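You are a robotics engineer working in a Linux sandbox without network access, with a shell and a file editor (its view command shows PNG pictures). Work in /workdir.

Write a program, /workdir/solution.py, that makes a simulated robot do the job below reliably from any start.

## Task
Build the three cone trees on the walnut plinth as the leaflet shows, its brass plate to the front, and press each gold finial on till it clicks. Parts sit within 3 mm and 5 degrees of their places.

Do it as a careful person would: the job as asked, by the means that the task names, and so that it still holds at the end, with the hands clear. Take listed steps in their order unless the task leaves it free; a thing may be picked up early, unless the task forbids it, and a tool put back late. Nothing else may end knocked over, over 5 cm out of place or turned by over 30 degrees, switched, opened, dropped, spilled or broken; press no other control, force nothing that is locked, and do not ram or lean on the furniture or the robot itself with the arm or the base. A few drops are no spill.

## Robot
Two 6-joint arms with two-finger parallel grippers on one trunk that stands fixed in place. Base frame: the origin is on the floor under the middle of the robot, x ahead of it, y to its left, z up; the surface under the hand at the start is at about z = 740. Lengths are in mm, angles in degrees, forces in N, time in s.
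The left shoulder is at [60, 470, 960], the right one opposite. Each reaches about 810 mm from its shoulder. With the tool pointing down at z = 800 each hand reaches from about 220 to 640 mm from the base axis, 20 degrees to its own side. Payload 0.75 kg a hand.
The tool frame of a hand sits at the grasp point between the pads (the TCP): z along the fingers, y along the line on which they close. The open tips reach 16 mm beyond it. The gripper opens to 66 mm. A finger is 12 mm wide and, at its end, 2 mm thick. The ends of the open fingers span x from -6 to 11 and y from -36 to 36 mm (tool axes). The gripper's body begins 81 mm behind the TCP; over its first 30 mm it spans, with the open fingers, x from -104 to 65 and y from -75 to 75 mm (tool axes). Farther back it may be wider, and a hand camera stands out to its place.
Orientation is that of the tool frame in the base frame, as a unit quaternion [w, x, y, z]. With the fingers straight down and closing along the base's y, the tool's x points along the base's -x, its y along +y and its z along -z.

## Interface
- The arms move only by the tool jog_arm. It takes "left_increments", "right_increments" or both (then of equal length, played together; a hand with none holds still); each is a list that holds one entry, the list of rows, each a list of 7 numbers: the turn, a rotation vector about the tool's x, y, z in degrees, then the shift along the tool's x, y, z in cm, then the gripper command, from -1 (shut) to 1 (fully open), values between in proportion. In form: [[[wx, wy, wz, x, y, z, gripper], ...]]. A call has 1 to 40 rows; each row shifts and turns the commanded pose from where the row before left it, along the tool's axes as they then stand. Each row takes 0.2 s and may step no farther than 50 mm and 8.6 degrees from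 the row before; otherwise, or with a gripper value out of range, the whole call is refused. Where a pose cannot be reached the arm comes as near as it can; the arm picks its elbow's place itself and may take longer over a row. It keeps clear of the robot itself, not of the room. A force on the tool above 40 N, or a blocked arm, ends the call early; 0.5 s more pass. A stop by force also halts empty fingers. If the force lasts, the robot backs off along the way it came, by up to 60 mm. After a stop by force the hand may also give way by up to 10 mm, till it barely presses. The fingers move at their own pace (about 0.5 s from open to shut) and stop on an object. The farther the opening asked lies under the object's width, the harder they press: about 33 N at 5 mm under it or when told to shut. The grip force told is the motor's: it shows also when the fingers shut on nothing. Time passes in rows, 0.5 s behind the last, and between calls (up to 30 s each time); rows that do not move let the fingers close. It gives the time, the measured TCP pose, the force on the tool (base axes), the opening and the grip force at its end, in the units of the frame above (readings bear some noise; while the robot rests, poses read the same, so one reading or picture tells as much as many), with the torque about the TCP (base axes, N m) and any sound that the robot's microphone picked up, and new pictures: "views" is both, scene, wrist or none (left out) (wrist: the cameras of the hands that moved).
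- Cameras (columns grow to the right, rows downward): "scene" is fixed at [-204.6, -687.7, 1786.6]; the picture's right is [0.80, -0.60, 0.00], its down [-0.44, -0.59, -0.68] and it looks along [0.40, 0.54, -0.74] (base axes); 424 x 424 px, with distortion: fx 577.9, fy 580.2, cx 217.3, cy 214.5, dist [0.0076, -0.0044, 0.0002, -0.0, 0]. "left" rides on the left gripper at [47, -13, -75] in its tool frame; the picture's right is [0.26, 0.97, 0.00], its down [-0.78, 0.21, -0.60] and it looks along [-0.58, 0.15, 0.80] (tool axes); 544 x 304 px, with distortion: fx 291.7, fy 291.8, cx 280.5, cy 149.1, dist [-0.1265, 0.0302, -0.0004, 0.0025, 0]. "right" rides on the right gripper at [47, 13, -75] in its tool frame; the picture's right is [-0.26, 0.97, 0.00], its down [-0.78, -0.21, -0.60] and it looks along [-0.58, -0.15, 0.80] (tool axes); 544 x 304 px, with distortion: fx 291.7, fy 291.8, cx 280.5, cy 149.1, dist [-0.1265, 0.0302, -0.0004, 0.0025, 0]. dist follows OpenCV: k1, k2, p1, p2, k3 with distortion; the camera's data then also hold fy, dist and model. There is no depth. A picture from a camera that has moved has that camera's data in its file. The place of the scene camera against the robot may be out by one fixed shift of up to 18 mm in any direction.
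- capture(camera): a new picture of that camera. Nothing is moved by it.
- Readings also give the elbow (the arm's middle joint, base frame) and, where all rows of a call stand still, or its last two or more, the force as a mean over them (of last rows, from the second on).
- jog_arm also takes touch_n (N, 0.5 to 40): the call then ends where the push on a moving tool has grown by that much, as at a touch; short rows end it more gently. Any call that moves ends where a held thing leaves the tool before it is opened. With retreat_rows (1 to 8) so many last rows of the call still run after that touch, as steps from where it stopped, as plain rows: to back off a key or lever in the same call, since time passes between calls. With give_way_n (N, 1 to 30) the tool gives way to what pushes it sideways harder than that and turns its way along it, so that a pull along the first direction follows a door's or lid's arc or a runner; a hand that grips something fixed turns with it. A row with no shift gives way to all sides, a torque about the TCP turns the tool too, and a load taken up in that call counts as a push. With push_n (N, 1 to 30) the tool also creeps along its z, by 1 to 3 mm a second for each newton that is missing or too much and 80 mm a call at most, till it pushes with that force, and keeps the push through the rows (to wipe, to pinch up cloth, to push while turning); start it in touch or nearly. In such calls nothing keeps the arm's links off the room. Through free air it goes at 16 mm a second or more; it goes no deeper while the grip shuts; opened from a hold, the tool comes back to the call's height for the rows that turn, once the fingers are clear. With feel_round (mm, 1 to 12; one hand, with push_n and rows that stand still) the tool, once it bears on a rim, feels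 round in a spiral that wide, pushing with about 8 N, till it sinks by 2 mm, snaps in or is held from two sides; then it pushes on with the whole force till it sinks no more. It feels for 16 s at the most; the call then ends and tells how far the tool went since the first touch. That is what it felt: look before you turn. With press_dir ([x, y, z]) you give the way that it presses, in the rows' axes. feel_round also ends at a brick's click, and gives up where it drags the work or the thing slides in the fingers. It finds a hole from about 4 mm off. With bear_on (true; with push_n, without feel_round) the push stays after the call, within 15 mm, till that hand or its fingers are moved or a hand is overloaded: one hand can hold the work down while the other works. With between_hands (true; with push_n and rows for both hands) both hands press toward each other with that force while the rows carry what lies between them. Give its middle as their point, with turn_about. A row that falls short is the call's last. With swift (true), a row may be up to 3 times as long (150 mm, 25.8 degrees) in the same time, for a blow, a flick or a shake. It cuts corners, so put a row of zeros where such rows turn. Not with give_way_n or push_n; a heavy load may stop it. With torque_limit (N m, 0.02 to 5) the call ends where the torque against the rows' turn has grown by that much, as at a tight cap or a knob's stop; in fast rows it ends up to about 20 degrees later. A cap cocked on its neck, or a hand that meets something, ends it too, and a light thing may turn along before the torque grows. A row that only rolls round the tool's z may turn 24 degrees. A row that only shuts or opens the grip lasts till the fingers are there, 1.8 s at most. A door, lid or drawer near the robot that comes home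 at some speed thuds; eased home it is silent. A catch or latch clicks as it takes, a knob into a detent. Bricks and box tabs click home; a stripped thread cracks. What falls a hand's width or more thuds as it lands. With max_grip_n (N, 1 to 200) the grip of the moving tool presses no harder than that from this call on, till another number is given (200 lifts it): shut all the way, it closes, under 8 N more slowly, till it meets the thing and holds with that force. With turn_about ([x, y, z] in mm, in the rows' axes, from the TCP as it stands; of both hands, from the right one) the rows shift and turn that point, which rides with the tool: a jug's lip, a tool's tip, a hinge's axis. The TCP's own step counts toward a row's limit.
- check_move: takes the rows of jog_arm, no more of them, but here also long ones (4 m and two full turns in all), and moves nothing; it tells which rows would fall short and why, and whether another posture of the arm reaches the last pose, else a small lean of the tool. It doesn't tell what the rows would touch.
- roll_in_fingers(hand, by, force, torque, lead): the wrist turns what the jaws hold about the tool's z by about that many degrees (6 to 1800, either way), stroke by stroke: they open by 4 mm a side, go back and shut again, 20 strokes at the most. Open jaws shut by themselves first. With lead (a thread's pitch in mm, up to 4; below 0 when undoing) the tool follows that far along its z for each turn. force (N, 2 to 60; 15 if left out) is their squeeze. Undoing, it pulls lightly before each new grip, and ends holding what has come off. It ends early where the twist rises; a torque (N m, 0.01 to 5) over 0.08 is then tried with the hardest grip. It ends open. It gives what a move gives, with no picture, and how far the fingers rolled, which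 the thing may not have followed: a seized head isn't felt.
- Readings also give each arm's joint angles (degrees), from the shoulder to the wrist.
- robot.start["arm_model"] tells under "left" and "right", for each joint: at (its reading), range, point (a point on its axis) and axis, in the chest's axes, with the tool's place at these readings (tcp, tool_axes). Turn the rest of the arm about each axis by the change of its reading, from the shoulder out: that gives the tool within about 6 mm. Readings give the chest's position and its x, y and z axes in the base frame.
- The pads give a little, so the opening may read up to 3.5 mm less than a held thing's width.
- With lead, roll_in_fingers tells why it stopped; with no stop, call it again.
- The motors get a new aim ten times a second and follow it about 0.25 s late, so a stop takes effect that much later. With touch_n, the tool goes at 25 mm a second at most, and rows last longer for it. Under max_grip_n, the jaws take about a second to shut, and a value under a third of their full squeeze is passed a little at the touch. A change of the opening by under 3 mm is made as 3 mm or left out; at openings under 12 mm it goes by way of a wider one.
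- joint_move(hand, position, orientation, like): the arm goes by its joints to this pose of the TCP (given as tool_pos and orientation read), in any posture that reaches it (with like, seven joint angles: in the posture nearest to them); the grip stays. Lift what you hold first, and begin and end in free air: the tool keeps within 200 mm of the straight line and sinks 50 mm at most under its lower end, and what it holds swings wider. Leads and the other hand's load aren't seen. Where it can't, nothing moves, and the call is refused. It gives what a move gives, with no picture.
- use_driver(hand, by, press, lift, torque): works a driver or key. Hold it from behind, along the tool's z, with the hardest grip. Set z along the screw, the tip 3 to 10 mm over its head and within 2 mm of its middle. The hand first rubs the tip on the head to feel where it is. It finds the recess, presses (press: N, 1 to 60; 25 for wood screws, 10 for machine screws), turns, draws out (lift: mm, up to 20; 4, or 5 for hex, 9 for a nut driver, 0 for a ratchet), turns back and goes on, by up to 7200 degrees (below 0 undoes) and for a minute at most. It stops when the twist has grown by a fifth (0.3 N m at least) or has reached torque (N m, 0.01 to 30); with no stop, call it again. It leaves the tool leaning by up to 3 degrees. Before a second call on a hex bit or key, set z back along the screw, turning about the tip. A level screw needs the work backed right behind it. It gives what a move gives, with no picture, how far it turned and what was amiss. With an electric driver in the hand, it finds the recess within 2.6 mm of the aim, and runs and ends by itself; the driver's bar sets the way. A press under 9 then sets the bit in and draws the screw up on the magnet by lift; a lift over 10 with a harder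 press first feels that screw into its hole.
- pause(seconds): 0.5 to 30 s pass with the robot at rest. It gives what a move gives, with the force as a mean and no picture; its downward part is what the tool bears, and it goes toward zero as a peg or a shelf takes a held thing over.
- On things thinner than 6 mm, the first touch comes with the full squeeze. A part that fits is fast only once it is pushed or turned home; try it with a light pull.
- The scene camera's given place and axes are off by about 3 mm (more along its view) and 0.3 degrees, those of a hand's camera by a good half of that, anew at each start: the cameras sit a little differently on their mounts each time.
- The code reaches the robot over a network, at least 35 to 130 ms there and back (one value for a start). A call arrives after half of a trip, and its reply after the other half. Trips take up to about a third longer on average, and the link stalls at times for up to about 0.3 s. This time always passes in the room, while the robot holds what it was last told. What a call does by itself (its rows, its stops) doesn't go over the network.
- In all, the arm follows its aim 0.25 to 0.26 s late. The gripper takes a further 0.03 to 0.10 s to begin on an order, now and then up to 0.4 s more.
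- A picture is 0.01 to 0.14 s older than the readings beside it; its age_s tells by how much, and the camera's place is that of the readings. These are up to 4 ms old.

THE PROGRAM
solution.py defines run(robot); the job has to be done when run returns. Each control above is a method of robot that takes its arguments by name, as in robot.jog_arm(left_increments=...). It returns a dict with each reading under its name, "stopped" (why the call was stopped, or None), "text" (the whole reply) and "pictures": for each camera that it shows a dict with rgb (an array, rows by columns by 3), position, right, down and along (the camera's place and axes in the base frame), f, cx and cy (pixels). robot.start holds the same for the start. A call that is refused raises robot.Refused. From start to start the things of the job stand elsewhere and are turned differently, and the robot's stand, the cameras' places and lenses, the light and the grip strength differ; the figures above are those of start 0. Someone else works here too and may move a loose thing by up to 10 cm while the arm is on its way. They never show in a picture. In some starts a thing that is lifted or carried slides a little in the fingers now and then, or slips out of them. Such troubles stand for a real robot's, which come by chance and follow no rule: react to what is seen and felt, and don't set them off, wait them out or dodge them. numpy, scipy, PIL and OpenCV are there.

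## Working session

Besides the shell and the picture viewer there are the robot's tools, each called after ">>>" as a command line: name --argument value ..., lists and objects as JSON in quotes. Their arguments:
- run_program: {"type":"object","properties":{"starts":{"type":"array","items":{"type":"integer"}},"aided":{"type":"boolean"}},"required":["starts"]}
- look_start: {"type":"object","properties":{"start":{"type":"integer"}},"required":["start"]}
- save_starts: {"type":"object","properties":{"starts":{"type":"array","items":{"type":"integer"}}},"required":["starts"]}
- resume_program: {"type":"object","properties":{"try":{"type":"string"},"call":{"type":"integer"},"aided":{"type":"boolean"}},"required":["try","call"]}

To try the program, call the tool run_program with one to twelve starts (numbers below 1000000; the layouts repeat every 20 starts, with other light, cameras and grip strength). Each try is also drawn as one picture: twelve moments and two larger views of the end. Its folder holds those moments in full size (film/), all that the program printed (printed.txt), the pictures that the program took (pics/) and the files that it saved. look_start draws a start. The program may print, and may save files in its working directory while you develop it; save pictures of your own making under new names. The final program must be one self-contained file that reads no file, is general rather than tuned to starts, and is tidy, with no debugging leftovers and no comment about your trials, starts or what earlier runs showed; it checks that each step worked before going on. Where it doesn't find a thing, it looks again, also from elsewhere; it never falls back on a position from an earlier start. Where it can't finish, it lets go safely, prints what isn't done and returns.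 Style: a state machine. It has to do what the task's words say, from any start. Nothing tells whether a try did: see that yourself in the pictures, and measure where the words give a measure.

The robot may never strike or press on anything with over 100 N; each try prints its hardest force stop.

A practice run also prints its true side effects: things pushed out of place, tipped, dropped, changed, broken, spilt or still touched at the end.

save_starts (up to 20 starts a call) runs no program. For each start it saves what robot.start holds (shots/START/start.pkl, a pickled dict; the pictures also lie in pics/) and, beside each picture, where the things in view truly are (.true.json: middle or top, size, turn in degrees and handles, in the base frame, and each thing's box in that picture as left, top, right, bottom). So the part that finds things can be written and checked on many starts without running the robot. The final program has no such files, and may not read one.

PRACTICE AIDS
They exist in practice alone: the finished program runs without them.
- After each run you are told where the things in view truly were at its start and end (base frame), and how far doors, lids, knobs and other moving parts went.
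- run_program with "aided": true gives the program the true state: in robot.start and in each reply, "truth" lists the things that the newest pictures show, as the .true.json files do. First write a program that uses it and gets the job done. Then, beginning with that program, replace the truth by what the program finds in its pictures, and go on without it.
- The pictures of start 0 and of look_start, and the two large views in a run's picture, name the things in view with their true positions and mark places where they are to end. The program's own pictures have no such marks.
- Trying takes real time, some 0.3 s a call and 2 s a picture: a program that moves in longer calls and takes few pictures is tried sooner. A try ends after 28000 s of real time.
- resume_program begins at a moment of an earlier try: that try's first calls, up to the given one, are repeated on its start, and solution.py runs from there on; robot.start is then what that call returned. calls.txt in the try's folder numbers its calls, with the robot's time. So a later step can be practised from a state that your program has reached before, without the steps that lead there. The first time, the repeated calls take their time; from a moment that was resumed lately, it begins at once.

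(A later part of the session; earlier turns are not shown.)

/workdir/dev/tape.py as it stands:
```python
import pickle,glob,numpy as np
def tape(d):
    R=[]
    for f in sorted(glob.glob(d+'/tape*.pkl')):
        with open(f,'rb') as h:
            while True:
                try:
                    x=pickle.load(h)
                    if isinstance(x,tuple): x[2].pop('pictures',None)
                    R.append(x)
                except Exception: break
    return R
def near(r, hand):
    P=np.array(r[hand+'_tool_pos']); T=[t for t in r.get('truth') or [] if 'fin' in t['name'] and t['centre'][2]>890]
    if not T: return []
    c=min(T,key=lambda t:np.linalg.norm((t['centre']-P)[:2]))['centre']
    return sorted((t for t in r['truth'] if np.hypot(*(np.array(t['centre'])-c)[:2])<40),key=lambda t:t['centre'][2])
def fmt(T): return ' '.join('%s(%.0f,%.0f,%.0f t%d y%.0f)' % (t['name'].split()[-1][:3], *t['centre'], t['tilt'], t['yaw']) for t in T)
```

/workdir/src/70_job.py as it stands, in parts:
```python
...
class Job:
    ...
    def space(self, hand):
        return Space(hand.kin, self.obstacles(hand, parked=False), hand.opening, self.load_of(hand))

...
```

>>> run_program --starts '[203,128,129,215,104,123]' --aided true

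```text
start 203: the program ran to its end; ended at 487 s after 371 calls; force stops 0; side effects: none; picture: runs/051_start203/film.png
truly, at the start (base frame, mm): medium rod middle [590.0, -80.0, 832.0], turned -90.0 degrees; wooden spool middle [598.0, 172.0, 763.0], turned 2.0 degrees; medium disc middle [340.0, 235.0, 756.0], turned -90.0 degrees; striped tree cone middle [455.0, -265.0, 796.0], turned -90.0 degrees; daisy collar middle [555.0, 360.0, 756.0], turned -90.0 degrees; long rod middle [590.0, 60.0, 842.0], turned -90.0 degrees; wooden spool middle [373.0, 168.0, 763.0], turned 89.0 degrees; large disc middle [606.0, 250.0, 756.0], turned 75.0 degrees; paisley tree cone middle [578.0, -285.0, 806.0], turned 120.0 degrees; daisy collar middle [466.0, 390.0, 756.0], turned -45.0 degrees; short rod middle [590.0, -10.0, 822.0], turned -90.0 degrees; wooden spool middle [504.0, 193.0, 763.0], turned 157.0 degrees; small disc middle [473.0, 267.0, 756.0], turned -73.0 degrees; brocade tree cone middle [364.0, -281.0, 786.0], turned -2.0 degrees; daisy collar middle [369.0, 333.0, 756.0], turned -2.0 degrees; gold finial middle [545.0, -380.0, 761.0], turned -90.0 degrees
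truly, at the end (base frame, mm): medium rod middle [456.0, 96.0, 838.0], turned -80.0 degrees; wooden spool middle [598.0, 172.0, 763.0], turned 2.0 degrees; medium disc middle [340.0, 235.0, 756.0], turned -90.0 degrees; striped tree cone middle [455.0, -265.0, 796.0], turned -90.0 degrees; daisy collar middle [555.0, 360.0, 756.0], turned -90.0 degrees; long rod middle [456.0, -8.0, 848.0], turned -93.0 degrees; wooden spool middle [373.0, 168.0, 763.0], turned 89.0 degrees; large disc middle [606.0, 250.0, 756.0], turned 75.0 degrees; paisley tree cone middle [578.0, -285.0, 806.0], turned 120.0 degrees; daisy collar middle [466.0, 390.0, 756.0], turned -45.0 degrees; short rod middle [456.0, -114.0, 828.0], turned -170.0 degrees; wooden spool middle [504.0, 193.0, 763.0], turned 157.0 degrees; small disc middle [473.0, 267.0, 756.0], turned -73.0 degrees; brocade tree cone middle [364.0, -281.0, 786.0], turned -2.0 degrees; daisy collar middle [369.0, 333.0, 756.0], turned -2.0 degrees; gold finial middle [456.0, -9.0, 949.0], turned -16.0 degrees
[1, 3, 1] {0, 2}
built [2, 2, 2] calls 371 cpu 21 MB 250

start 128: the program ran to its end; ended at 994 s after 619 calls; force stops 2, the hardest at 40 N; side effects: none; picture: runs/051_start128/film.png
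truly, at the start (base frame, mm): medium rod middle [490.0, -80.0, 832.0], turned -90.0 degrees; wooden spool middle [448.0, 13.0, 763.0], turned 95.0 degrees; medium disc middle [240.0, 235.0, 756.0], turned -90.0 degrees; striped tree cone middle [359.0, -245.0, 796.0], turned 129.0 degrees; daisy collar middle [459.0, 401.0, 756.0], turned -84.0 degrees; long rod middle [490.0, 60.0, 842.0], turned -90.0 degrees; wooden spool middle [508.0, -146.0, 763.0], turned 153.0 degrees; large disc middle [519.0, 250.0, 756.0], turned -40.0 degrees; paisley tree cone middle [475.0, -265.0, 806.0], turned -20.0 degrees; daisy collar middle [311.0, 324.0, 756.0], turned -155.0 degrees; short rod middle [490.0, -10.0, 822.0], turned -90.0 degrees; small disc middle [356.0, 209.0, 756.0], turned -107.0 degrees; brocade tree cone middle [259.0, -252.0, 786.0], turned -175.0 degrees; daisy collar middle [359.0, 446.0, 755.0], turned -39.0 degrees; gold finial middle [445.0, -380.0, 761.0], turned -90.0 degrees; gold finial middle [355.0, -363.0, 757.0], turned 135.0 degrees
truly, at the end (base frame, mm): medium rod middle [353.0, 92.0, 838.0], turned -145.0 degrees; medium disc middle [239.0, 233.0, 756.0], turned -90.0 degrees; striped tree cone middle [383.0, -375.0, 796.0], turned 147.0 degrees; daisy collar middle [459.0, 399.0, 756.0], turned -84.0 degrees; long rod middle [353.0, -13.0, 848.0], turned -103.0 degrees; wooden spool middle [507.0, -148.0, 763.0], turned 153.0 degrees; large disc middle [518.0, 248.0, 756.0], turned -40.0 degrees; paisley tree cone middle [474.0, -267.0, 806.0], turned -20.0 degrees; daisy collar middle [310.0, 322.0, 756.0], turned -155.0 degrees; short rod middle [354.0, -118.0, 828.0], turned -56.0 degrees; wooden spool middle [229.0, -52.0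, 763.0], turned -90.0 degrees; small disc middle [355.0, 207.0, 756.0], turned -107.0 degrees; brocade tree cone middle [258.0, -254.0, 786.0], turned -175.0 degrees; daisy collar middle [359.0, 444.0, 755.0], turned -39.0 degrees; gold finial middle [353.0, -13.0, 948.0], turned -159.0 degrees; gold finial middle [353.0, 92.0, 928.0], turned -160.0 degrees
trouble: the finial was not seen where it had been
trouble: the fingers missed the finial
trouble: a finial was not found
trouble: the fingers missed the finial
trouble: the right arm stopped early: stopped in row 6 (right hand): the held thing left the tool; the commanded pose is now the measured one
[1, 2, 1] {0, 1, 2}
built [2, 2, 2] calls 619 cpu 105 MB 308

start 129: the program ran to its end; ended at 670 s after 418 calls; force stops 2, the hardest at 40 N; side effects: none; picture: runs/051_start129/film.png
truly, at the start (base frame, mm): medium rod middle [540.0, 20.0, 832.0], turned -90.0 degrees; wooden spool middle [317.0, 225.0, 763.0], turned 140.0 degrees; medium disc middle [290.0, 335.0, 756.0], turned -90.0 degrees; striped tree cone middle [385.0, -176.0, 796.0], turned -1.0 degrees; daisy collar middle [554.0, 523.0, 756.0], turned -172.0 degrees; long rod middle [540.0, 160.0, 842.0], turned -90.0 degrees; wooden spool middle [544.0, 247.0, 763.0], turned 28.0 degrees; large disc middle [512.0, 408.0, 756.0], turned 12.0 degrees; paisley tree cone middle [525.0, -165.0, 806.0], turned -20.0 degrees; daisy collar middle [374.0, 436.0, 756.0], turned -179.0 degrees; short rod middle [540.0, 90.0, 822.0], turned -90.0 degrees; wooden spool middle [301.0, -76.0, 763.0], turned 168.0 degrees; small disc middle [399.0, 349.0, 756.0], turned -157.0 degrees; brocade tree cone middle [290.0,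 -165.0, 786.0], turned 50.0 degrees; daisy collar middle [451.0, 527.0, 756.0], turned 172.0 degrees; gold finial middle [495.0, -280.0, 761.0], turned -90.0 degrees
truly, at the end (base frame, mm): medium rod middle [405.0, 196.0, 838.0], turned -149.0 degrees; wooden spool middle [317.0, 225.0, 763.0], turned 140.0 degrees; medium disc middle [290.0, 335.0, 756.0], turned -90.0 degrees; striped tree cone middle [385.0, -176.0, 796.0], turned -1.0 degrees; daisy collar middle [554.0, 523.0, 756.0], turned -172.0 degrees; long rod middle [405.0, 91.0, 848.0], turned -108.0 degrees; wooden spool middle [544.0, 247.0, 763.0], turned 28.0 degrees; large disc middle [512.0, 408.0, 756.0], turned 12.0 degrees; paisley tree cone middle [525.0, -165.0, 806.0], turned -20.0 degrees; daisy collar middle [374.0, 436.0, 756.0], turned -179.0 degrees; short rod middle [405.0, -14.0, 828.0], turned -169.0 degrees; wooden spool middle [301.0, -76.0, 763.0], turned 168.0 degrees; small disc middle [399.0, 349.0, 756.0], turned -157.0 degrees; brocade tree cone middle [290.0, -165.0, 786.0], turned 50.0 degrees; daisy collar middle [451.0, 527.0, 756.0], turned 172.0 degrees; gold finial middle [405.0, -14.0, 908.0], turned -88.0 degrees
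trouble: the finial was not seen where it had been
trouble: the finial was not seen where it had been
[1, 1, 1] {0, 1, 2}
built [2, 2, 2] calls 418 cpu 43 MB 322

start 215: the program ran to its end; ended at 484 s after 368 calls; force stops 1, the hardest at 40 N; side effects: none; picture: runs/051_start215/film.png
truly, at the start (base frame, mm): medium rod middle [540.0, -30.0, 832.0], turned -90.0 degrees; wooden spool middle [323.0, 129.0, 763.0], turned 0.0 degrees; medium disc middle [290.0, 285.0, 756.0], turned -90.0 degrees; striped tree cone middle [406.0, -226.0, 796.0], turned -99.0 degrees; daisy collar middle [540.0, 365.0, 756.0], turned -133.0 degrees; long rod middle [540.0, 110.0, 842.0], turned -90.0 degrees; wooden spool middle [280.0, 70.0, 763.0], turned -90.0 degrees; large disc middle [523.0, 258.0, 756.0], turned -117.0 degrees; paisley tree cone middle [537.0, -238.0, 806.0], turned 38.0 degrees; daisy collar middle [433.0, 477.0, 756.0], turned 19.0 degrees; short rod middle [540.0, 40.0, 822.0], turned -90.0 degrees; wooden spool middle [316.0, -69.0, 763.0], turned 38.0 degrees; small disc middle [414.0, 315.0, 756.0], turned -98.0 degrees; brocade tree cone middle [290.0, -215.0, 786.0], turned 50.0 degrees; daisy collar middle [337.0, 456.0, 756.0], turned -7.0 degrees; gold finial middle [495.0, -330.0, 761.0], turned -90.0 degrees
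truly, at the end (base frame, mm): medium rod middle [404.0, 144.0, 838.0], turned -15.0 degrees; wooden spool middle [323.0, 129.0, 763.0], turned 0.0 degrees; medium disc middle [290.0, 285.0, 756.0], turned -90.0 degrees; striped tree cone middle [406.0, -226.0, 796.0], turned -99.0 degrees; daisy collar middle [540.0, 365.0, 756.0], turned -133.0 degrees; long rod middle [401.0, 42.0, 848.0], turned -102.0 degrees; wooden spool middle [280.0, 70.0, 763.0], turned -90.0 degrees; large disc middle [523.0, 258.0, 756.0], turned -117.0 degrees; paisley tree cone middle [537.0, -238.0, 806.0], turned 38.0 degrees; daisy collar middle [433.0, 477.0, 756.0], turned 19.0 degrees; short rod middle [404.0, -66.0, 828.0], turned -67.0 degrees; wooden spool middle [316.0, -69.0, 763.0], turned 38.0 degrees; small disc middle [414.0, 315.0, 756.0], turned -98.0 degrees; brocade tree cone middle [290.0, -215.0, 786.0], turned 50.0 degrees; daisy collar middle [337.0, 456.0, 756.0], turned -7.0 degrees; gold finial middle [398.0, 45.0, 948.0], turned -94.0 degrees
[1, 1, 1] {0, 1, 2}
built [2, 2, 2] calls 368 cpu 22 MB 289

start 104: the program ran to its end; ended at 466 s after 335 calls; force stops 0; side effects: none; picture: runs/051_start104/film.png
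truly, at the start (base frame, mm): medium rod middle [540.0, -30.0, 832.0], turned -90.0 degrees; wooden spool middle [298.0, 120.0, 763.0], turned -2.0 degrees; medium disc middle [290.0, 285.0, 756.0], turned -90.0 degrees; striped tree cone middle [405.0, -215.0, 796.0], turned -90.0 degrees; daisy collar middle [513.0, 451.0, 756.0], turned 31.0 degrees; long rod middle [540.0, 110.0, 842.0], turned -90.0 degrees; wooden spool middle [280.0, 70.0, 763.0], turned -90.0 degrees; large disc middle [567.0, 291.0, 756.0], turned 47.0 degrees; paisley tree cone middle [543.0, -242.0, 806.0], turned 84.0 degrees; daisy collar middle [422.0, 427.0, 756.0], turned 89.0 degrees; short rod middle [540.0, 40.0, 822.0], turned -90.0 degrees; wooden spool middle [301.0, -122.0, 763.0], turned -45.0 degrees; small disc middle [406.0, 326.0, 756.0], turned -5.0 degrees; brocade tree cone middle [290.0, -215.0, 786.0], turned 50.0 degrees; daisy collar middle [305.0, 410.0, 756.0], turned -90.0 degrees; gold finial middle [495.0, -330.0, 761.0], turned -90.0 degrees
truly, at the end (base frame, mm): medium rod middle [405.0, 145.0, 838.0], turned -153.0 degrees; wooden spool middle [298.0, 120.0, 763.0], turned -2.0 degrees; medium disc middle [290.0, 285.0, 756.0], turned -90.0 degrees; striped tree cone middle [405.0, -215.0, 796.0], turned -90.0 degrees; daisy collar middle [513.0, 451.0, 756.0], turned 31.0 degrees; long rod middle [405.0, 40.0, 848.0], turned -110.0 degrees; wooden spool middle [280.0, 70.0, 763.0], turned -90.0 degrees; large disc middle [567.0, 291.0, 756.0], turned 47.0 degrees; paisley tree cone middle [543.0, -242.0, 806.0], turned 84.0 degrees; daisy collar middle [422.0, 427.0, 756.0], turned 89.0 degrees; wooden spool middle [301.0, -122.0, 763.0],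 turned -45.0 degrees; small disc middle [406.0, 326.0, 756.0], turned -5.0 degrees; brocade tree cone middle [290.0, -215.0, 786.0], turned 50.0 degrees; daisy collar middle [305.0, 410.0, 756.0], turned -90.0 degrees; gold finial middle [405.0, 40.0, 948.0], turned -92.0 degrees; gold finial middle [405.0, 145.0, 928.0], turned 138.0 degrees
[1, 1, 1] {0, 1, 2}
built [2, 2, 2] calls 335 cpu 22 MB 283

start 123: the program ran to its end; ended at 1837 s after 1030 calls; force stops 0; side effects: none; picture: runs/051_start123/film.png
truly, at the start (base frame, mm): medium rod middle [590.0, -80.0, 832.0], turned -90.0 degrees; wooden spool middle [598.0, 172.0, 763.0], turned 2.0 degrees; medium disc middle [340.0, 235.0, 756.0], turned -90.0 degrees; striped tree cone middle [455.0, -265.0, 796.0], turned -90.0 degrees; daisy collar middle [555.0, 360.0, 756.0], turned -90.0 degrees; long rod middle [590.0, 60.0, 842.0], turned -90.0 degrees; wooden spool middle [373.0, 168.0, 763.0], turned 89.0 degrees; large disc middle [606.0, 250.0, 756.0], turned 75.0 degrees; paisley tree cone middle [578.0, -285.0, 806.0], turned 120.0 degrees; daisy collar middle [466.0, 390.0, 756.0], turned -45.0 degrees; short rod middle [590.0, -10.0, 822.0], turned -90.0 degrees; wooden spool middle [504.0, 193.0, 763.0], turned 157.0 degrees; small disc middle [473.0, 267.0, 756.0], turned -73.0 degrees; brocade tree cone middle [364.0, -281.0, 786.0], turned -2.0 degrees; daisy collar middle [369.0, 333.0, 756.0], turned -2.0 degrees; gold finial middle [545.0, -380.0, 761.0], turned -90.0 degrees
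truly, at the end (base frame, mm): medium rod middle [440.0, 112.0, 838.0], turned -72.0 degrees; wooden spool middle [598.0, 172.0, 763.0], turned 2.0 degrees; medium disc middle [340.0, 235.0, 756.0], turned -90.0 degrees; striped tree cone middle [455.0, -265.0, 796.0], turned -90.0 degrees; daisy collar middle [555.0, 360.0, 756.0], turned -90.0 degrees; long rod middle [436.0, 7.0, 848.0], turned -104.0 degrees; wooden spool middle [373.0, 168.0, 763.0], turned 89.0 degrees; large disc middle [606.0, 250.0, 756.0], turned 75.0 degrees; paisley tree cone middle [578.0, -285.0, 806.0], turned 120.0 degrees; daisy collar middle [466.0, 390.0, 756.0], turned -45.0 degrees; short rod middle [590.0, -10.0, 822.0], turned -90.0 degrees; wooden spool middle [504.0, 193.0, 763.0], turned 157.0 degrees; small disc middle [473.0, 267.0, 756.0], turned -73.0 degrees; brocade tree cone middle [364.0, -281.0, 786.0], turned -2.0 degrees; gold finial middle [545.0, -380.0, 761.0], turned -90.0 degrees; gold finial middle [475.0, -375.0, 757.0], turned 31.0 degrees
trouble: the tree was not seen
trouble: the tree was not seen
trouble: the tree was not seen
trouble: the tree was not seen
trouble: the tree was not seen
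trouble: the tree was not seen
trouble: the tree was not seen
trouble: the tree was not seen
trouble: the tree was not seen
trouble: the tree was not seen
trouble: the tree was not seen
trouble: the tree was not seen
trouble: the tree was not seen
trouble: the tree was not seen
trouble: the tree was not seen
trouble: the tree was not seen
trouble: the tree was not seen
[0, 0, 0] set()
built [0, 1, 1] calls 1030 cpu 187 MB 259
```

```bash
cd /workdir && for s in 203 215; do echo "#### $s"; awk '/press finial/{p=1} /\] choose/{p=0} p' runs/051_start$s/log.txt | grep -v -e " go " -e book -e stock -e TROUBLE | cut -c1-130; done
```

```text
#### 203
   == right press finial [459.6  -7.6 934.7] tilt 1 -> 1 None lean 19 q [49.1 43.3 45.2 -0.2 75.  -2.8]
[196 t276 c18] press
   fit press d [ 0.1  0.1 -0.1] foot [459.7  -7.5 934.6] tilt 0.9 sup 0.75 T[455.0, -9.0, 949.0] 0
      push 3.0 z 955.6 [ 0.2 -1.5  4.5] [7.3 8.8 2.1] 12.2 0.1
      push 6.0 z 952.3 [-1.  -3.7  3.5] [-2.3 -3.4 -3.1] 12.2 0.0
      push 9.0 z 951.8 [-1.7 -5.5  3.6] [6.6 7.  4.4] 12.2 0.1
      push 12.0 z 950.1 [-2.8 -7.6  2.2] [ -8.7 -10.6  -3.1] 12.2 0.0
      push 15.0 z 941.8 [-3.9 -9.2 -6.6] [ -9.  -11.9  -2.8] 12.2 0.2
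[213 t293 c18] inspect
   fit see_placed d [-3.2 -1.4 -0.6] foot [457.  -10.3 933.1] tilt 0.8 sup 0.74 T[452.0, -12.0, 949.0] 2
   == right press finial [457.  -10.3 933.1] tilt 1 -> 1 None lean 14 q [49.  45.7 40.6 -0.1 80.2 -2.8]
[214 t293 c18] press
   fit press d [-0.  -0.1  0.3] foot [457.  -10.4 933.4] tilt 0.9 sup 0.78 T[452.0, -12.0, 949.0] 2
      push 3.0 z 952.2 [ 0.2 -1.4  2.3] [5.8 6.5 0.1] 11.5 0.1
      push 6.0 z 948.5 [-0.9 -3.7 -0.2] [-1.8 -1.7 -2.5] 11.5 0.0
      push 9.0 z 946.3 [-1.4 -5.  -3.1] [7.9 9.7 4.2] 11.5 0.1
      push 12.0 z 943.7 [-2.2 -8.2 -7.4] [-11.1 -12.1  -3.5] 11.5 0.0
      push 15.0 z 933.6 [ -2.7 -10.3 -20.6] [-13.  -15.2  -5. ] 11.5 0.0
[230 t309 c18] inspect
   fit see_placed d [2.8 4.9 2. ] foot [462.8  -4.5 935.7] tilt 2.1 sup 0.69 T[459.0, -5.0, 949.0] 1
   == right press finial [462.8  -4.5 935.7] tilt 2 -> 1 None lean 20 q [49.  45.  42.  -0.2 76.6 -2.8]
[231 t309 c18] press
   fit press d [-0.1 -0.2 -0.5] foot [462.6  -4.8 935.2] tilt 2.4 sup 0.67 T[459.0, -5.0, 949.0] 1
      push 3.0 z 954.4 [-0.5 -1.7  2.7] [12.1 13.3  4. ] 11.5 0.0
      push 6.0 z 952.6 [-2.1 -4.2  2.2] [-6.  -6.4 -4.3] 11.5 0.0
      push 9.0 z 952.8 [-2.6 -5.4  2.9] [4.2 5.9 3.4] 11.5 0.1
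      push 12.0 z 951.0 [-3.9 -7.8  1.6] [-7.1 -7.9 -1.2] 11.5 0.1
      push 15.0 z 943.6 [-4.3 -9.  -6.2] [-6.8 -8.1 -1.8] 11.5 0.0
[247 t325 c18] inspect
   fit see_placed d [-0.1  1.8  0.4] foot [460.   -7.4 934.1] tilt 0.5 sup 0.78 T[456.0, -9.0, 949.0] 0
   == left press finial [459.7  98.  914.4] tilt 0 -> 2 None lean 3 q [42.8 39.7 53.5  0.7 84.6 -0.8]
[277 t366 c19] press
   fit press d [ 1.5 -0.4 -0. ] foot [461.2  97.6 914.4] tilt 0.3 sup 0.80 T[456.0, 97.0, 929.0] 0
      push 3.0 z 932.9 [-0.9 -0.1  2. ] [ 13.8 -11.4   2.8] 11.9 0.1
      push 6.0 z 931.6 [-1.5  0.5  1.7] [ 11.1 -10.6   4.9] 12.2 1.2
      push 9.0 z 931.2 [-2.3  0.9  1.7] [ 11.1 -10.4   7.6] 12.6 2.0
      push 12.0 z 930.9 [-3.1  0.6  1.5] [ 8.4 -8.   8.5] 12.6 2.3
      push 15.0 z 930.6 [-3.6  1.1  1.2] [ 8.1 -6.5 10.2] 13.0 3.2
      push 18.0 z 930.8 [-5.   2.1  1.3] [-3.5  2.8  6.7] 13.0 3.2
      push 21.0 z 930.7 [-6.3  3.   1.1] [-7.   5.3  6.6] 13.0 2.5
      push 24.0 z 930.1 [-6.4  3.3  0.4] [-2.2  1.9 11.1] 13.3 4.4
      push 27.0 z 929.3 [-6.2  3.5 -0.8] [-4.5  3.5 14.3] 14.0 7.2
      !! 296 None ['heard: snap']
      push 30.0 z 928.6 [-6.1  3.6 -2.3] [-2.   2.2 16. ] 14.0 7.9
   AGAIN
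      push 3.0 z 928.7 [ 0.8 -0.9 -1.2] [ 5.2 -4.5 12.5] 13.7 6.4
      push 6.0 z 928.7 [ 0.3 -0.9 -1.8] [ 8.4 -6.8 17.1] 13.7 6.2
      push 9.0 z 928.7 [-0.9 -1.8 -2.4] [ 8.3 -7.3 18.7] 13.7 6.4
      push 12.0 z 928.6 [-1.8 -2.1 -3.1] [ 2.5 -2.3 17.4] 13.7 7.4
      push 15.0 z 928.1 [-3.  -2.6 -4.2] [ 0.4 -1.9 19.5] 14.0 7.8
      push 18.0 z 928.2 [-4.2 -2.1 -5. ] [ 0.4 -0.7 20.8] 14.0 7.5
      push 21.0 z 928.0 [-5.  -1.3 -6.1] [-1.6  1.6 21.8] 14.4 8.1
      push 24.0 z 927.5 [-6.3  0.2 -7.5] [-12.   10.5  22.6] 14.8 12.1
      push 27.0 z 927.6 [-7.8  1.7 -8.6] [-9.3  8.5 12.4] 14.8 12.5
      push 30.0 z 927.6 [-8.5  2.3 -9.8] [-9.8  8.6 15. ] 14.8 12.4
      push 33.0 z 927.8 [ -8.4   2.8 -10.7] [-11.    9.7  16.1] 14.8 12.3
      push 36.0 z 927.8 [ -8.5   3.5 -11.8] [-8.   7.4 20. ] 14.8 12.8
[312 t413 c20] inspect
   fit see_placed d [ 1.7  1.  -0.1] foot [461.2  97.1 913. ] tilt 0.4 sup 0.79 T[456.0, 96.0, 928.0] 0
   == right press finial [ 460.6 -111.8  893.3] tilt 0 -> 0 None lean 3 q [41.6 38.2 60.6 -0.1 79.7  1.8]
[341 t452 c21] press
   fit press d [ 0.2 -0.   0.2] foot [ 460.8 -111.9  893.5] tilt 0.4 sup 0.67 T[456.0, -9.0, 949.0] 0
      push 3.0 z 911.1 [ 0.4 -0.7  1. ] [5.3 4.7 7.9] 12.6 1.7
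      push 6.0 z 910.3 [ 1.2 -0.9  0.7] [ 6.8  5.1 13.5] 13.3 4.0
      push 9.0 z 909.5 [ 1.7 -1.5  0.1] [ 6.8  7.2 15.6] 14.0 8.1
      !! 353 None ['heard: snap']
      push 12.0 z 908.4 [ 0.5 -3.  -1.2] [-5.1 -4.9 14.2] 14.0 8.1
   AGAIN
      push 3.0 z 909.6 [ 0.1 -1.1  0.5] [-8.6 -7.8  4.3] 13.0 5.2
      push 6.0 z 909.4 [ 0.5 -1.6  0.7] [0.4 0.4 8.6] 13.0 5.3
      push 9.0 z 909.3 [ 0.3 -2.5  0.8] [-5.8 -6.2 11.1] 13.0 5.4
      push 12.0 z 909.1 [ 0.5 -3.1  0.8] [-1.5 -1.5 15.1] 13.3 6.0
      push 15.0 z 908.6 [ 0.6 -3.6  0.3] [ 1.  -0.1 19.1] 13.7 6.5
      push 18.0 z 908.3 [ 0.5 -3.8 -0.2] [ 4.2  3.3 21.4] 13.7 7.2
      push 21.0 z 908.2 [-0.5 -2.9 -0.6] [ 4.4  2.5 23.7] 14.0 7.8
      push 24.0 z 907.3 [-2.5 -4.2 -1.9] [-10.7  -8.8  21.8] 14.8 11.9
      push 27.0 z 907.3 [-3.2 -4.3 -2.8] [-7.6 -7.1 26.3] 14.8 12.2
      push 30.0 z 907.3 [-4.1 -4.7 -3.7] [-9.3 -8.6 28.6] 14.8 11.8
      push 33.0 z 907.4 [-4.8 -4.9 -4.4] [-8.4 -7.2 30.4] 14.8 12.3
      push 36.0 z 907.2 [-5.7 -5.3 -5.4] [-9.2 -7.3 32.9] 15.1 12.9
[369 t483 c21] inspect
   fit see_placed d [-0.   0.4  0. ] foot [ 460.4 -112.1  893. ] tilt 0.7 sup 0.75 T[456.0, -9.0, 949.0] 0
#### 215
   == left press finial [398.4  42.1 934.9] tilt 1 -> 1 None lean 6 q [50.2 36.6 55.3  4.2 81.2 -2.1]
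[221 t292 c19] press
   fit press d [ 1.7 -2.1  0.1] foot [400.1  40.1 935. ] tilt 1.0 sup 0.88 T[404.0, 39.0, 949.0] 0
      push 3.0 z 953.9 [-1.5  0.7  2.4] [ 11.7 -13.6   3.3] 11.8 0.1
      push 6.0 z 953.4 [-2.2  1.   3. ] [  9.4 -11.8   6.2] 12.0 1.0
      push 9.0 z 953.4 [-4.2  2.7  4. ] [-5.3  8.1 -4.3] 12.0 1.3
      push 12.0 z 955.2 [-5.2  3.2  6.8] [-8.9  9.8 -3.8] 11.5 0.0
      push 15.0 z 954.0 [-6.4  3.8  7.4] [-5.6  5.6 -0.9] 11.5 0.0
      push 18.0 z 952.5 [-7.1  3.8  7.2] [-6.3  7.4  1.2] 12.0 1.7
      push 21.0 z 951.5 [-7.4  4.5  6.7] [-8.   8.9  4.2] 12.8 3.7
      push 24.0 z 951.0 [-7.1  4.2  6.2] [-0.5  0.8 11.7] 13.0 9.4
      push 27.0 z 950.8 [-7.6  4.5  5.7] [ 0.  -0.9 14.8] 13.0 9.0
      !! 242 None ['heard: snap']
      push 30.0 z 949.8 [-7.8  4.6  4.4] [ 7.3 -8.  23.8] 13.0 9.9
      !! 243 stopped in row 4 (left hand): the held thing left the tool; the commanded pose is now the measured one []
   AGAIN
      push 3.0 z 950.2 [-0.9  0.9 -0.3] [ 11.2 -13.4   3.2] 11.8 0.7
      push 6.0 z 944.7 [-2.4  1.2 -5.9] [ 2.6 -1.5  0.7] 11.5 0.2
      push 9.0 z 939.3 [ -4.    2.2 -14.2] [ 6.6 -7.1  2.7] 11.5 0.5
[249 t328 c19] inspect
   fit see_placed d [-5.   1.1 -1.7] foot [396.6  42.8 932.5] tilt 0.5 sup 0.86 T[400.0, 42.0, 948.0] 2
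   == right press finial [398.9 -62.6 894.6] tilt 0 -> 0 None lean 0 q [50.3 39.1 59.  -0.6 80.7 -0.4]
[278 t369 c20] press
   fit press d [-0.1 -0.2  0.1] foot [398.8 -62.8 894.7] tilt 0.5 sup 0.87 T[398.0, 45.0, 948.0] 2
      push 3.0 z 912.3 [ 0.6 -1.   1.1] [-2.1 -2.5  3.6] 12.0 0.7
      push 6.0 z 911.3 [ 1.8 -1.1  0.7] [-1.1 -0.3  8.3] 12.5 2.3
      push 9.0 z 910.2 [ 2.5 -1.8 -0.4] [ 9.6 11.2 19.2] 13.0 6.5
      push 12.0 z 909.8 [ 3.3 -2.3 -1.2] [ 2.   3.  19.4] 13.2 7.3
      !! 291 None ['heard: snap']
      push 15.0 z 908.6 [ 2.7 -4.  -3.1] [-1.  -1.9 17. ] 13.5 9.7
   AGAIN
      push 3.0 z 909.8 [ 0.7 -1.9 -0.3] [-6.4 -7.7  5.9] 12.8 7.5
      push 6.0 z 909.5 [ 1.1 -2.7 -0.8] [-6.  -8.4  8.1] 12.8 7.2
      push 9.0 z 909.2 [ 1.7 -3.7 -1.5] [ -8.6 -10.5   9.8] 13.0 6.1
      push 12.0 z 908.9 [ 1.6 -3.4 -2.3] [-6.  -6.9 14.2] 13.2 7.6
      push 15.0 z 908.7 [ 1.9 -3.4 -3.2] [-0.8 -2.  18.8] 13.5 10.1
      push 18.0 z 908.5 [ 3.1 -2.4 -4.1] [ 4.8  5.5 26.4] 13.5 9.5
      push 21.0 z 908.1 [ 2.7 -2.8 -5.3] [ 1.5  0.7 26.6] 13.8 11.3
      push 24.0 z 907.6 [ 2.5 -3.  -6.8] [ 6.9 10.2 34.9] 14.0 13.9
      !! 301 stopped in row 2 (right hand): the force on the tool passed its limit at 40 N (the readings are from after the stop);
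[303 t397 c21] inspect
   fit see_placed d [-2.6  1.4 -1. ] foot [396.7 -61.7 893.9] tilt 0.2 sup 0.92 T[398.0, 45.0, 948.0] 2
   == left press finial [399.7 148.2 914.3] tilt 1 -> 2 None lean 1 q [42.1 24.9 79.   3.9 75.2  1.8]
[336 t440 c22] press
   fit press d [ 1.3 -2.7  0.3] foot [401.  145.5 914.5] tilt 0.8 sup 0.85 T[398.0, 45.0, 948.0] 2
      push 3.0 z 932.8 [-1.  -0.6  1.8] [ 3.7 -2.6  7.7] 12.5 2.9
      push 6.0 z 931.4 [-1.  -1.4  1.3] [-1.2 -0.2  9.2] 13.0 4.3
      push 9.0 z 930.7 [-2.  -1.6  0.7] [-1.8  1.1 13.9] 13.5 9.3
      push 12.0 z 930.5 [-2.6 -2.1  0.4] [-2.5  0.9 17.5] 13.5 9.8
      !! 350 None ['heard: snap']
      push 15.0 z 929.6 [-3.3 -2.4 -0.7] [ 4.2 -4.4 23.2] 13.5 9.7
   AGAIN
      push 3.0 z 930.5 [-1.8 -0.5  0.5] [ 1.4 -0.7  9.1] 13.0 8.3
      push 6.0 z 930.4 [-2.9 -0.6  0.7] [-1.8  0.9 10.5] 13.0 8.1
      push 9.0 z 930.1 [-3.6 -0.7  0.6] [-5.4  5.5 12.1] 13.0 7.6
      push 12.0 z 930.1 [-4.3 -0.8  0.7] [-0.9  0.6 15.6] 13.0 7.8
      push 15.0 z 929.7 [-4.8 -1.1  0.3] [-0.1 -2.3 20.6] 12.8 7.6
      push 18.0 z 929.7 [-4.5 -0.1  0.1] [ 1.1 -1.5 22.6] 13.0 7.8
      push 21.0 z 929.4 [-4.3  0.6 -0.4] [-1.3  1.7 22.8] 13.0 8.1
      push 24.0 z 929.3 [-4.5  1.1 -0.8] [-3.7  3.6 24.9] 13.5 9.4
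      push 27.0 z 929.2 [-4.9  1.2 -1.3] [ 0.8 -0.9 29.8] 13.5 10.6
      push 30.0 z 928.5 [-5.4  1.7 -2.4] [-6.3  5.8 31.2] 14.0 13.4
      push 33.0 z 928.4 [-5.7  2.1 -3.2] [-5.8  4.8 31. ] 14.0 12.9
      push 36.0 z 928.3 [-6.3  2.3 -4.1] [-3.8  4.4 34.8] 14.0 13.9
[366 t480 c22] inspect
   fit see_placed d [-0.1 -2.5  0.6] foot [400.9 145.3 913.5] tilt 0.5 sup 0.86 T[398.0, 45.0, 948.0] 2
```

```bash
cd /workdir && grep -v " go " runs/051_start123/log.txt | cut -c1-260 | head -60
```

```text
[0 t0 c0] calibrate
   stock 18 [('short', 596, -10, 746, 0), ('long', 595, 60, 746, 0), ('mediu', 595, -79, 746, 0), ('broca', 369, -281, 746, 0), ('paisl', 583, -285, 746, 0), ('strip', 460, -265, 746, 0), ('spool', 378, 168, 746, 0), ('spool', 509, 193, 746, 0), ('spool', 603,
[48 t79 c12] choose
   == left long rod [595.2  60.4 746.1] tilt 0 -> 1 None lean 35 q [37.6 54.3 57.4 -1.  34.1  0.8]
[48 t79 c13] sight
   fit measured d [ 1.2 -0.2  0.2] foot [461.2 -10.1 774.2] tilt 0.0 sup 0.88 T[590.0, -10.0, 822.0] 0
[53 t100 c13] approach
   fit approach d [ 0.5 -0.2 -0.1] foot [595.6  60.1 746. ] tilt 0.1 sup 0.79 T[590.0, 60.0, 842.0] 0
[56 t103 c13] grasp
   grip [2.2 0.  6.1] lean 35.0 open 8.6 y off 0.4
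[66 t114 c13] carry
   held 67 [2.2 0.3 6.1] lean 34.5 side 0.6 open 8.6 mid [596.2  59.7 887.5] T[590.0, -10.0, 822.0] 0
[67 t114 c13] mate
   held 69 [2.2 0.3 6.1] lean 34.6 side 0.6 open 8.6 mid [461.1 -10.6 889.5] T[454.0, -11.0, 890.0] 2
      sink 77 False 755:(0.5 0.1 -0.9) 764:(-0.8 1.5 -4.1) 773:(0.1 0.6 0.9) 782:(-1.2 -0.6 -0.1) 791:(0.7 -0.7 0.9) 782:(1.2 0.6 0.4) 779:(-0.0 0.4 -0.4) 777:(-0.4 0.1 -0.5) 774:(-0.3 0.1 -0.5) 771:(0.7 -0.6 1.3) 769:(0.7 -0.5 3.8) 767:(0.9 -0.7 5.7) 765:(2.2
   held 79 [2.1 0.2 6.1] lean 35.4 side 0.0 open 8.6 mid [461.2  -9.8 870.9] T[456.0, -11.0, 871.0] 3
      sink 85 False 779:(-0.2 1.0 -4.2) 779:(0.2 0.8 -3.3) 777:(0.2 1.6 -2.9) 771:(0.7 -1.6 2.4) 769:(0.5 -2.1 4.9) 768:(1.2 -1.1 6.2) 766:(1.0 -1.1 8.1)
   held 87 [2.1 0.2 6.2] lean 35.4 side 0.2 open 8.6 mid [461.8 -10.6 873. ] T[456.0, -11.0, 873.0] 2
      sink 94 True 779:(-1.2 0.3 -3.0) 779:(-1.1 0.7 -2.8) 777:(1.0 -1.8 1.1) 775:(-1.6 0.0 -0.3) 773:(-0.9 -0.5 1.1) 770:(1.5 -0.5 2.2) 768:(1.9 -0.8 4.2) 767:(0.8 0.4 1.6)
      sink 95 True 760:(-0.4 1.2 -0.7)
      sink 98 True 757:(-0.4 0.8 -1.5) 755:(-0.7 1.0 -0.1) 752:(-0.7 0.9 -0.2)
[98 t141 c14] release
[101 t145 c14] inspect
   fit see_placed d [ 0.2  0.3 -0. ] foot [461.4  -9.7 752.2] tilt 0.3 sup 0.79 T[455.0, -10.0, 848.0] 0
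   book 1 long rod True 1
   book 1 long rod True 1
[102 t145 c14] choose
   == right medium rod [594.7 -79.5 746.1] tilt 0 -> 2 None lean 35 q [35.8 53.3 62.7  0.3 30.5 -3.8]
[102 t145 c14] sight
   fit measured d [ 0.8  0.9 -0.2] foot [460.8  96.  773.8] tilt 0.0 sup 0.86 T[455.0, -10.0, 848.0] 0
[107 t159 c14] approach
   fit approach d [-0.7 -0.1  0.2] foot [594.1 -79.6 746.4] tilt 0.0 sup 0.71 T[590.0, -80.0, 832.0] 0
[110 t166 c14] grasp
   grip [2.9 0.  6. ] lean 34.7 open 8.6 y off -0.0
[120 t177 c14] carry
   held 121 [1.5 0.4 5.9] lean 33.7 side 0.1 open 8.6 mid [595.2 -78.8 879.9] T[590.0, -10.0, 822.0] 0
[121 t177 c14] mate
   held 123 [2.8 0.6 6.1] lean 34.6 side -0.1 open 8.6 mid [462.6  94.8 875.7] T[458.0, 95.0, 876.0] 0
      sink 131 False 755:(-0.2 -0.9 -0.6) 764:(-0.1 -0.0 -0.4) 773:(0.0 0.1 -0.4) 782:(0.6 0.6 2.3) 791:(1.0 0.9 2.0) 782:(-0.4 1.0 -0.5) 779:(-0.5 1.5 0.2) 776:(0.8 0.6 0.4) 774:(-0.0 0.3 -0.0) 772:(1.0 1.7 2.5) 769:(1.9 2.7 4.9) 768:(1.9 2.6 6.0) 766:(1.3 2.
   held 133 [2.8 0.6 6.1] lean 34.5 side -0.2 open 8.6 mid [461.   95.8 868.7] T[457.0, 95.0, 869.0] 1
      sink 139 False 779:(0.5 0.2 3.6) 779:(-1.2 -1.6 -0.1) 776:(-0.7 0.2 -1.0) 773:(0.5 0.4 1.0) 770:(0.6 0.2 3.4) 768:(1.8 1.9 6.1) 766:(1.1 1.4 8.1)
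   held 141 [2.8 0.6 6.1] lean 34.7 side -0.1 open 8.6 mid [461.7  96.6 864.7] T[458.0, 96.0, 865.0] 0
      sink 147 True 779:(-0.5 -0.2 -0.1) 779:(0.2 -0.0 -0.2) 776:(-0.8 -0.7 -1.8) 772:(-0.6 0.7 0.9) 769:(0.7 2.3 3.2) 767:(-0.1 1.3 3.5) 766:(-0.5 1.1 1.8)
      sink 148 True 760:(-1.0 -0.5 -0.6)
      sink 153 True 757:(-1.0 -0.7 2.2) 754:(0.2 0.6 2.3) 752:(1.4 1.2 3.1) 749:(1.8 1.5 5.3) 749:(1.7 1.6 3.0)
[153 t206 c15] release
[156 t210 c15] inspect
   fit see_placed d [-1.5  1.4 -0. ] foot [459.4  97.4 751.7] tilt 0.3 sup 0.40 T[448.0, 75.0, 838.0] 0
   book 2 medium rod True 1
   book 2 medium rod True 1
[157 t210 c15] choose
   == right short rod [595.6  -9.5 746. ] tilt 0 -> 0 None lean 45 q [ 35.6  62.   49.9  35.2  31.7 -52.5]
[157 t210 c15] sight
   fit measured d [-0.3 -1.2  0.1] foot [ 459.8 -115.9  774.1] tilt 0.0 sup 0.05 T[439.0, -44.0, 848.0] 0
   TROUBLE 161 the tree was not seen
[161 t218 c15] recover
[164 t222 c15] survey
   stock 16 [('short', 595, -10, 746, 0), ('broca', 369, -281, 746, 0), ('paisl', 583, -284, 746, 0), ('strip', 460, -264, 746, 0), ('spool', 378, 168, 746, 0), ('spool', 509, 193, 746, 0), ('spool', 603, 172, 746, 0), ('small', 478, 267, 746, 0), ('large', 61
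[211 t299 c24] choose
   == right short rod [595.1 -10.  746. ] tilt 0 -> 0 None lean 45 q [ 35.6  62.2  49.3  34.4  32.5 -51.5]
```

```bash
cd /workdir
python3 - <<'E'
import sys; sys.path.insert(0,'dev')
from tape import *
import numpy as np
np.set_printoptions(precision=2,suppress=True,linewidth=220)
T=tape('runs/051_start123')
for n in list(range(120,168)):
    name,k,r=T[n]
    tr=[t for t in r.get('truth') or [] if 'rod' in t['name']]
    if name!='jog_arm': print(n,name,fmt(tr)); continue
    h='right' if 'right_increments' in k else 'left'
    rows=np.array(k[h+'_increments'][0])
    print(n,h[0],len(rows),'|',r[h+'_tool_pos'],r[h+'_force'],r[h+'_opening'],(r['stopped'] or '')[:30],fmt(tr), [l for l in r['text'].split('\n') if l.startswith('heard')])
E
```

```text
120 r 2 | [591.7, -84.4, 839.2] [0.8, 1.2, -4.4] 8.6  rod(590,-80,879 t1 y-90) rod(455,-10,848 t0 y-95) rod(590,-10,822 t0 y-90) []
121 capture rod(590,-80,879 t1 y-90) rod(455,-10,848 t0 y-95) rod(590,-10,822 t0 y-90)
122 r 18 | [461.0, 87.9, 835.0] [3.2, 5.2, 2.7] 8.6  rod(458,95,876 t0 y-72) rod(455,-10,848 t0 y-95) rod(590,-10,822 t0 y-90) []
123 capture rod(458,95,876 t0 y-72) rod(455,-10,848 t0 y-95) rod(590,-10,822 t0 y-90)
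124 r 1 | [459.3, 90.2, 826.4] [3.2, 4.2, 3.3] 8.6  rod(456,97,867 t1 y-72) rod(455,-10,848 t0 y-95) rod(590,-10,822 t0 y-90) []
125 r 1 | [459.4, 90.3, 824.1] [2.5, 4.6, 2.6] 8.6  rod(457,97,865 t1 y-71) rod(455,-10,848 t0 y-95) rod(590,-10,822 t0 y-90) []
126 r 1 | [460.4, 89.6, 821.8] [3.4, 3.6, 3.0] 8.6  rod(457,96,862 t1 y-72) rod(455,-10,848 t0 y-95) rod(590,-10,822 t0 y-90) []
127 r 1 | [459.7, 89.3, 819.3] [-2.9, -2.6, 3.8] 8.6  rod(457,96,860 t1 y-72) rod(455,-10,848 t0 y-95) rod(590,-10,822 t0 y-90) []
128 r 1 | [460.8, 90.6, 819.3] [-10.7, -14.5, 2.7] 8.6  rod(457,97,860 t1 y-72) rod(455,-10,848 t0 y-95) rod(590,-10,822 t0 y-90) []
129 r 2 | [461.4, 91.3, 819.1] [5.5, 6.9, 7.0] 8.6  rod(458,98,860 t0 y-71) rod(455,-10,848 t0 y-95) rod(590,-10,822 t0 y-90) []
130 r 2 | [461.4, 91.1, 819.1] [8.5, 12.4, 7.5] 8.6  rod(458,98,860 t0 y-71) rod(455,-10,848 t0 y-95) rod(590,-10,822 t0 y-90) []
131 r 2 | [460.8, 90.7, 818.8] [10.3, 14.6, 8.5] 8.6  rod(458,97,860 t1 y-71) rod(455,-10,848 t0 y-95) rod(590,-10,822 t0 y-90) []
132 r 2 | [460.1, 89.1, 827.5] [7.2, 9.8, -3.7] 8.6  rod(457,95,868 t1 y-71) rod(455,-10,848 t0 y-95) rod(590,-10,822 t0 y-90) []
133 capture rod(457,95,869 t1 y-71) rod(455,-10,848 t0 y-95) rod(590,-10,822 t0 y-90)
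134 r 1 | [459.6, 88.7, 823.8] [-11.3, -15.8, 0.5] 8.6  rod(456,95,864 t1 y-71) rod(455,-10,848 t0 y-95) rod(590,-10,822 t0 y-90) []
135 r 1 | [460.0, 90.4, 820.4] [-11.9, -14.7, 1.1] 8.6  rod(457,97,861 t1 y-70) rod(455,-10,848 t0 y-95) rod(590,-10,822 t0 y-90) []
136 r 1 | [461.0, 90.3, 818.9] [2.2, 3.8, 3.7] 8.6  rod(458,97,860 t1 y-71) rod(455,-10,848 t0 y-95) rod(590,-10,822 t0 y-90) []
137 r 1 | [461.1, 90.2, 818.8] [-10.7, -15.4, 3.0] 8.6  rod(458,96,860 t1 y-71) rod(455,-10,848 t0 y-95) rod(590,-10,822 t0 y-90) []
138 r 2 | [462.0, 91.5, 818.9] [-1.5, -1.8, 7.8] 8.6  rod(458,98,860 t1 y-71) rod(455,-10,848 t0 y-95) rod(590,-10,822 t0 y-90) []
139 r 2 | [461.6, 91.1, 818.9] [-9.7, -12.8, 5.0] 8.6  rod(458,98,860 t1 y-70) rod(455,-10,848 t0 y-95) rod(590,-10,822 t0 y-90) []
140 r 2 | [460.2, 90.0, 823.8] [-0.1, -0.2, -5.3] 8.6  rod(458,96,865 t0 y-70) rod(455,-10,848 t0 y-95) rod(590,-10,822 t0 y-90) []
141 capture rod(458,96,865 t0 y-70) rod(455,-10,848 t0 y-95) rod(590,-10,822 t0 y-90)
142 r 1 | [459.2, 88.1, 823.7] [12.7, 17.2, -3.3] 8.6  rod(456,95,864 t1 y-70) rod(455,-10,848 t0 y-95) rod(590,-10,822 t0 y-90) []
143 r 1 | [458.4, 87.2, 819.6] [-0.9, 0.5, 2.1] 8.6  rod(455,94,860 t0 y-71) rod(455,-10,848 t0 y-95) rod(590,-10,822 t0 y-90) []
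144 r 1 | [458.5, 88.6, 818.0] [-12.4, -17.1, 1.4] 8.6  rod(455,95,859 t1 y-71) rod(455,-10,848 t0 y-95) rod(590,-10,822 t0 y-90) []
145 r 1 | [459.5, 89.6, 817.7] [5.9, 10.1, 8.3] 8.6  rod(458,98,859 t2 y-70) rod(455,-10,848 t0 y-96) rod(590,-10,822 t0 y-90) []
146 r 2 | [459.1, 89.1, 815.6] [-10.1, -14.5, 2.8] 8.6  rod(458,98,856 t3 y-71) rod(455,-10,848 t0 y-96) rod(590,-10,822 t0 y-90) []
147 r 1 | [458.6, 89.1, 813.2] [3.0, 5.6, 3.4] 8.6  rod(457,98,854 t3 y-70) rod(455,-10,848 t0 y-96) rod(590,-10,822 t0 y-90) []
148 r 2 | [458.8, 88.2, 804.6] [-5.5, -5.0, 4.3] 8.6  rod(457,97,845 t3 y-70) rod(455,-11,848 t0 y-95) rod(590,-10,822 t0 y-90) []
149 r 1 | [458.9, 88.2, 804.3] [-8.6, -10.6, 7.6] 8.6  rod(457,97,845 t3 y-70) rod(455,-11,848 t0 y-95) rod(590,-10,822 t0 y-90) []
150 r 1 | [460.1, 89.4, 801.9] [-12.0, -15.4, 6.5] 8.6  rod(458,98,843 t2 y-70) rod(456,-10,848 t0 y-96) rod(590,-10,822 t0 y-90) []
151 r 1 | [461.2, 89.8, 800.1] [-5.5, -8.0, 7.3] 8.6  rod(459,98,841 t2 y-70) rod(457,-9,848 t0 y-96) rod(590,-10,822 t0 y-90) []
152 r 2 | [461.6, 90.3, 799.8] [-13.4, -17.8, 7.5] 8.6  rod(459,98,841 t2 y-70) rod(457,-8,848 t0 y-96) rod(590,-10,822 t0 y-90) []
153 r 2 | [461.3, 90.2, 797.4] [2.5, 3.9, 6.3] 8.6  rod(459,98,838 t2 y-70) rod(457,-8,848 t0 y-96) rod(590,-10,822 t0 y-90) []
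154 r 2 | [461.0, 90.1, 796.9] [-2.1, -2.4, -0.5] 8.6  rod(459,98,838 t2 y-70) rod(457,-8,848 t0 y-96) rod(590,-10,822 t0 y-90) []
155 r 3 | [460.7, 90.2, 796.8] [4.1, 7.5, 0.1] 31.6  rod(458,96,838 t0 y-70) rod(457,-8,848 t0 y-96) rod(590,-10,822 t0 y-90) []
156 r 7 | [438.4, 59.4, 843.3] [7.7, 8.9, -5.6] 31.6  rod(448,75,838 t0 y-71) rod(444,-32,848 t2 y-102) rod(590,-10,822 t0 y-90) []
157 capture rod(448,75,838 t0 y-71) rod(444,-32,848 t2 y-102) rod(590,-10,822 t0 y-90)
158 r 19 | [372.4, -111.3, 771.9] [1.2, 2.0, 3.3] 31.6  rod(441,61,838 t0 y-71) rod(439,-44,848 t0 y-102) rod(590,-10,822 t0 y-90) []
159 capture rod(441,61,838 t0 y-71) rod(439,-44,848 t0 y-102) rod(590,-10,822 t0 y-90)
160 r 10 | [464.8, -115.6, 812.0] [-11.5, -9.5, 0.7] 31.6  rod(441,61,838 t0 y-71) rod(439,-44,848 t0 y-102) rod(590,-10,822 t0 y-90) []
161 capture rod(441,61,838 t0 y-71) rod(439,-44,848 t0 y-102) rod(590,-10,822 t0 y-90)
162 r 3 | [464.8, -115.6, 812.0] [-11.4, -9.5, 0.5] 31.6  rod(441,61,838 t0 y-71) rod(439,-44,848 t0 y-102) rod(590,-10,822 t0 y-90) []
163 r 3 | [464.8, -115.6, 812.0] [-11.9, -9.7, 0.4] 31.6  rod(441,61,838 t0 y-71) rod(439,-44,848 t0 y-102) rod(590,-10,822 t0 y-90) []
164 r 7 | [465.2, -113.5, 924.0] [-1.2, -2.1, -5.8] 31.6  rod(441,61,838 t0 y-71) rod(439,-44,848 t0 y-102) rod(590,-10,822 t0 y-90) []
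165 r 19 | [275.5, -478.3, 1068.7] [6.6, 1.1, 3.0] 31.6  rod(441,61,838 t0 y-71) rod(439,-44,848 t0 y-102) rod(590,-10,822 t0 y-90) []
166 l 6 | [235.3, 469.2, 1038.1] [7.9, 0.1, 0.9] 31.6  rod(441,61,838 t0 y-71) rod(439,-44,848 t0 y-102) rod(590,-10,822 t0 y-90) []
167 capture rod(441,61,838 t0 y-71) rod(439,-44,848 t0 y-102) rod(590,-10,822 t0 y-90)
```

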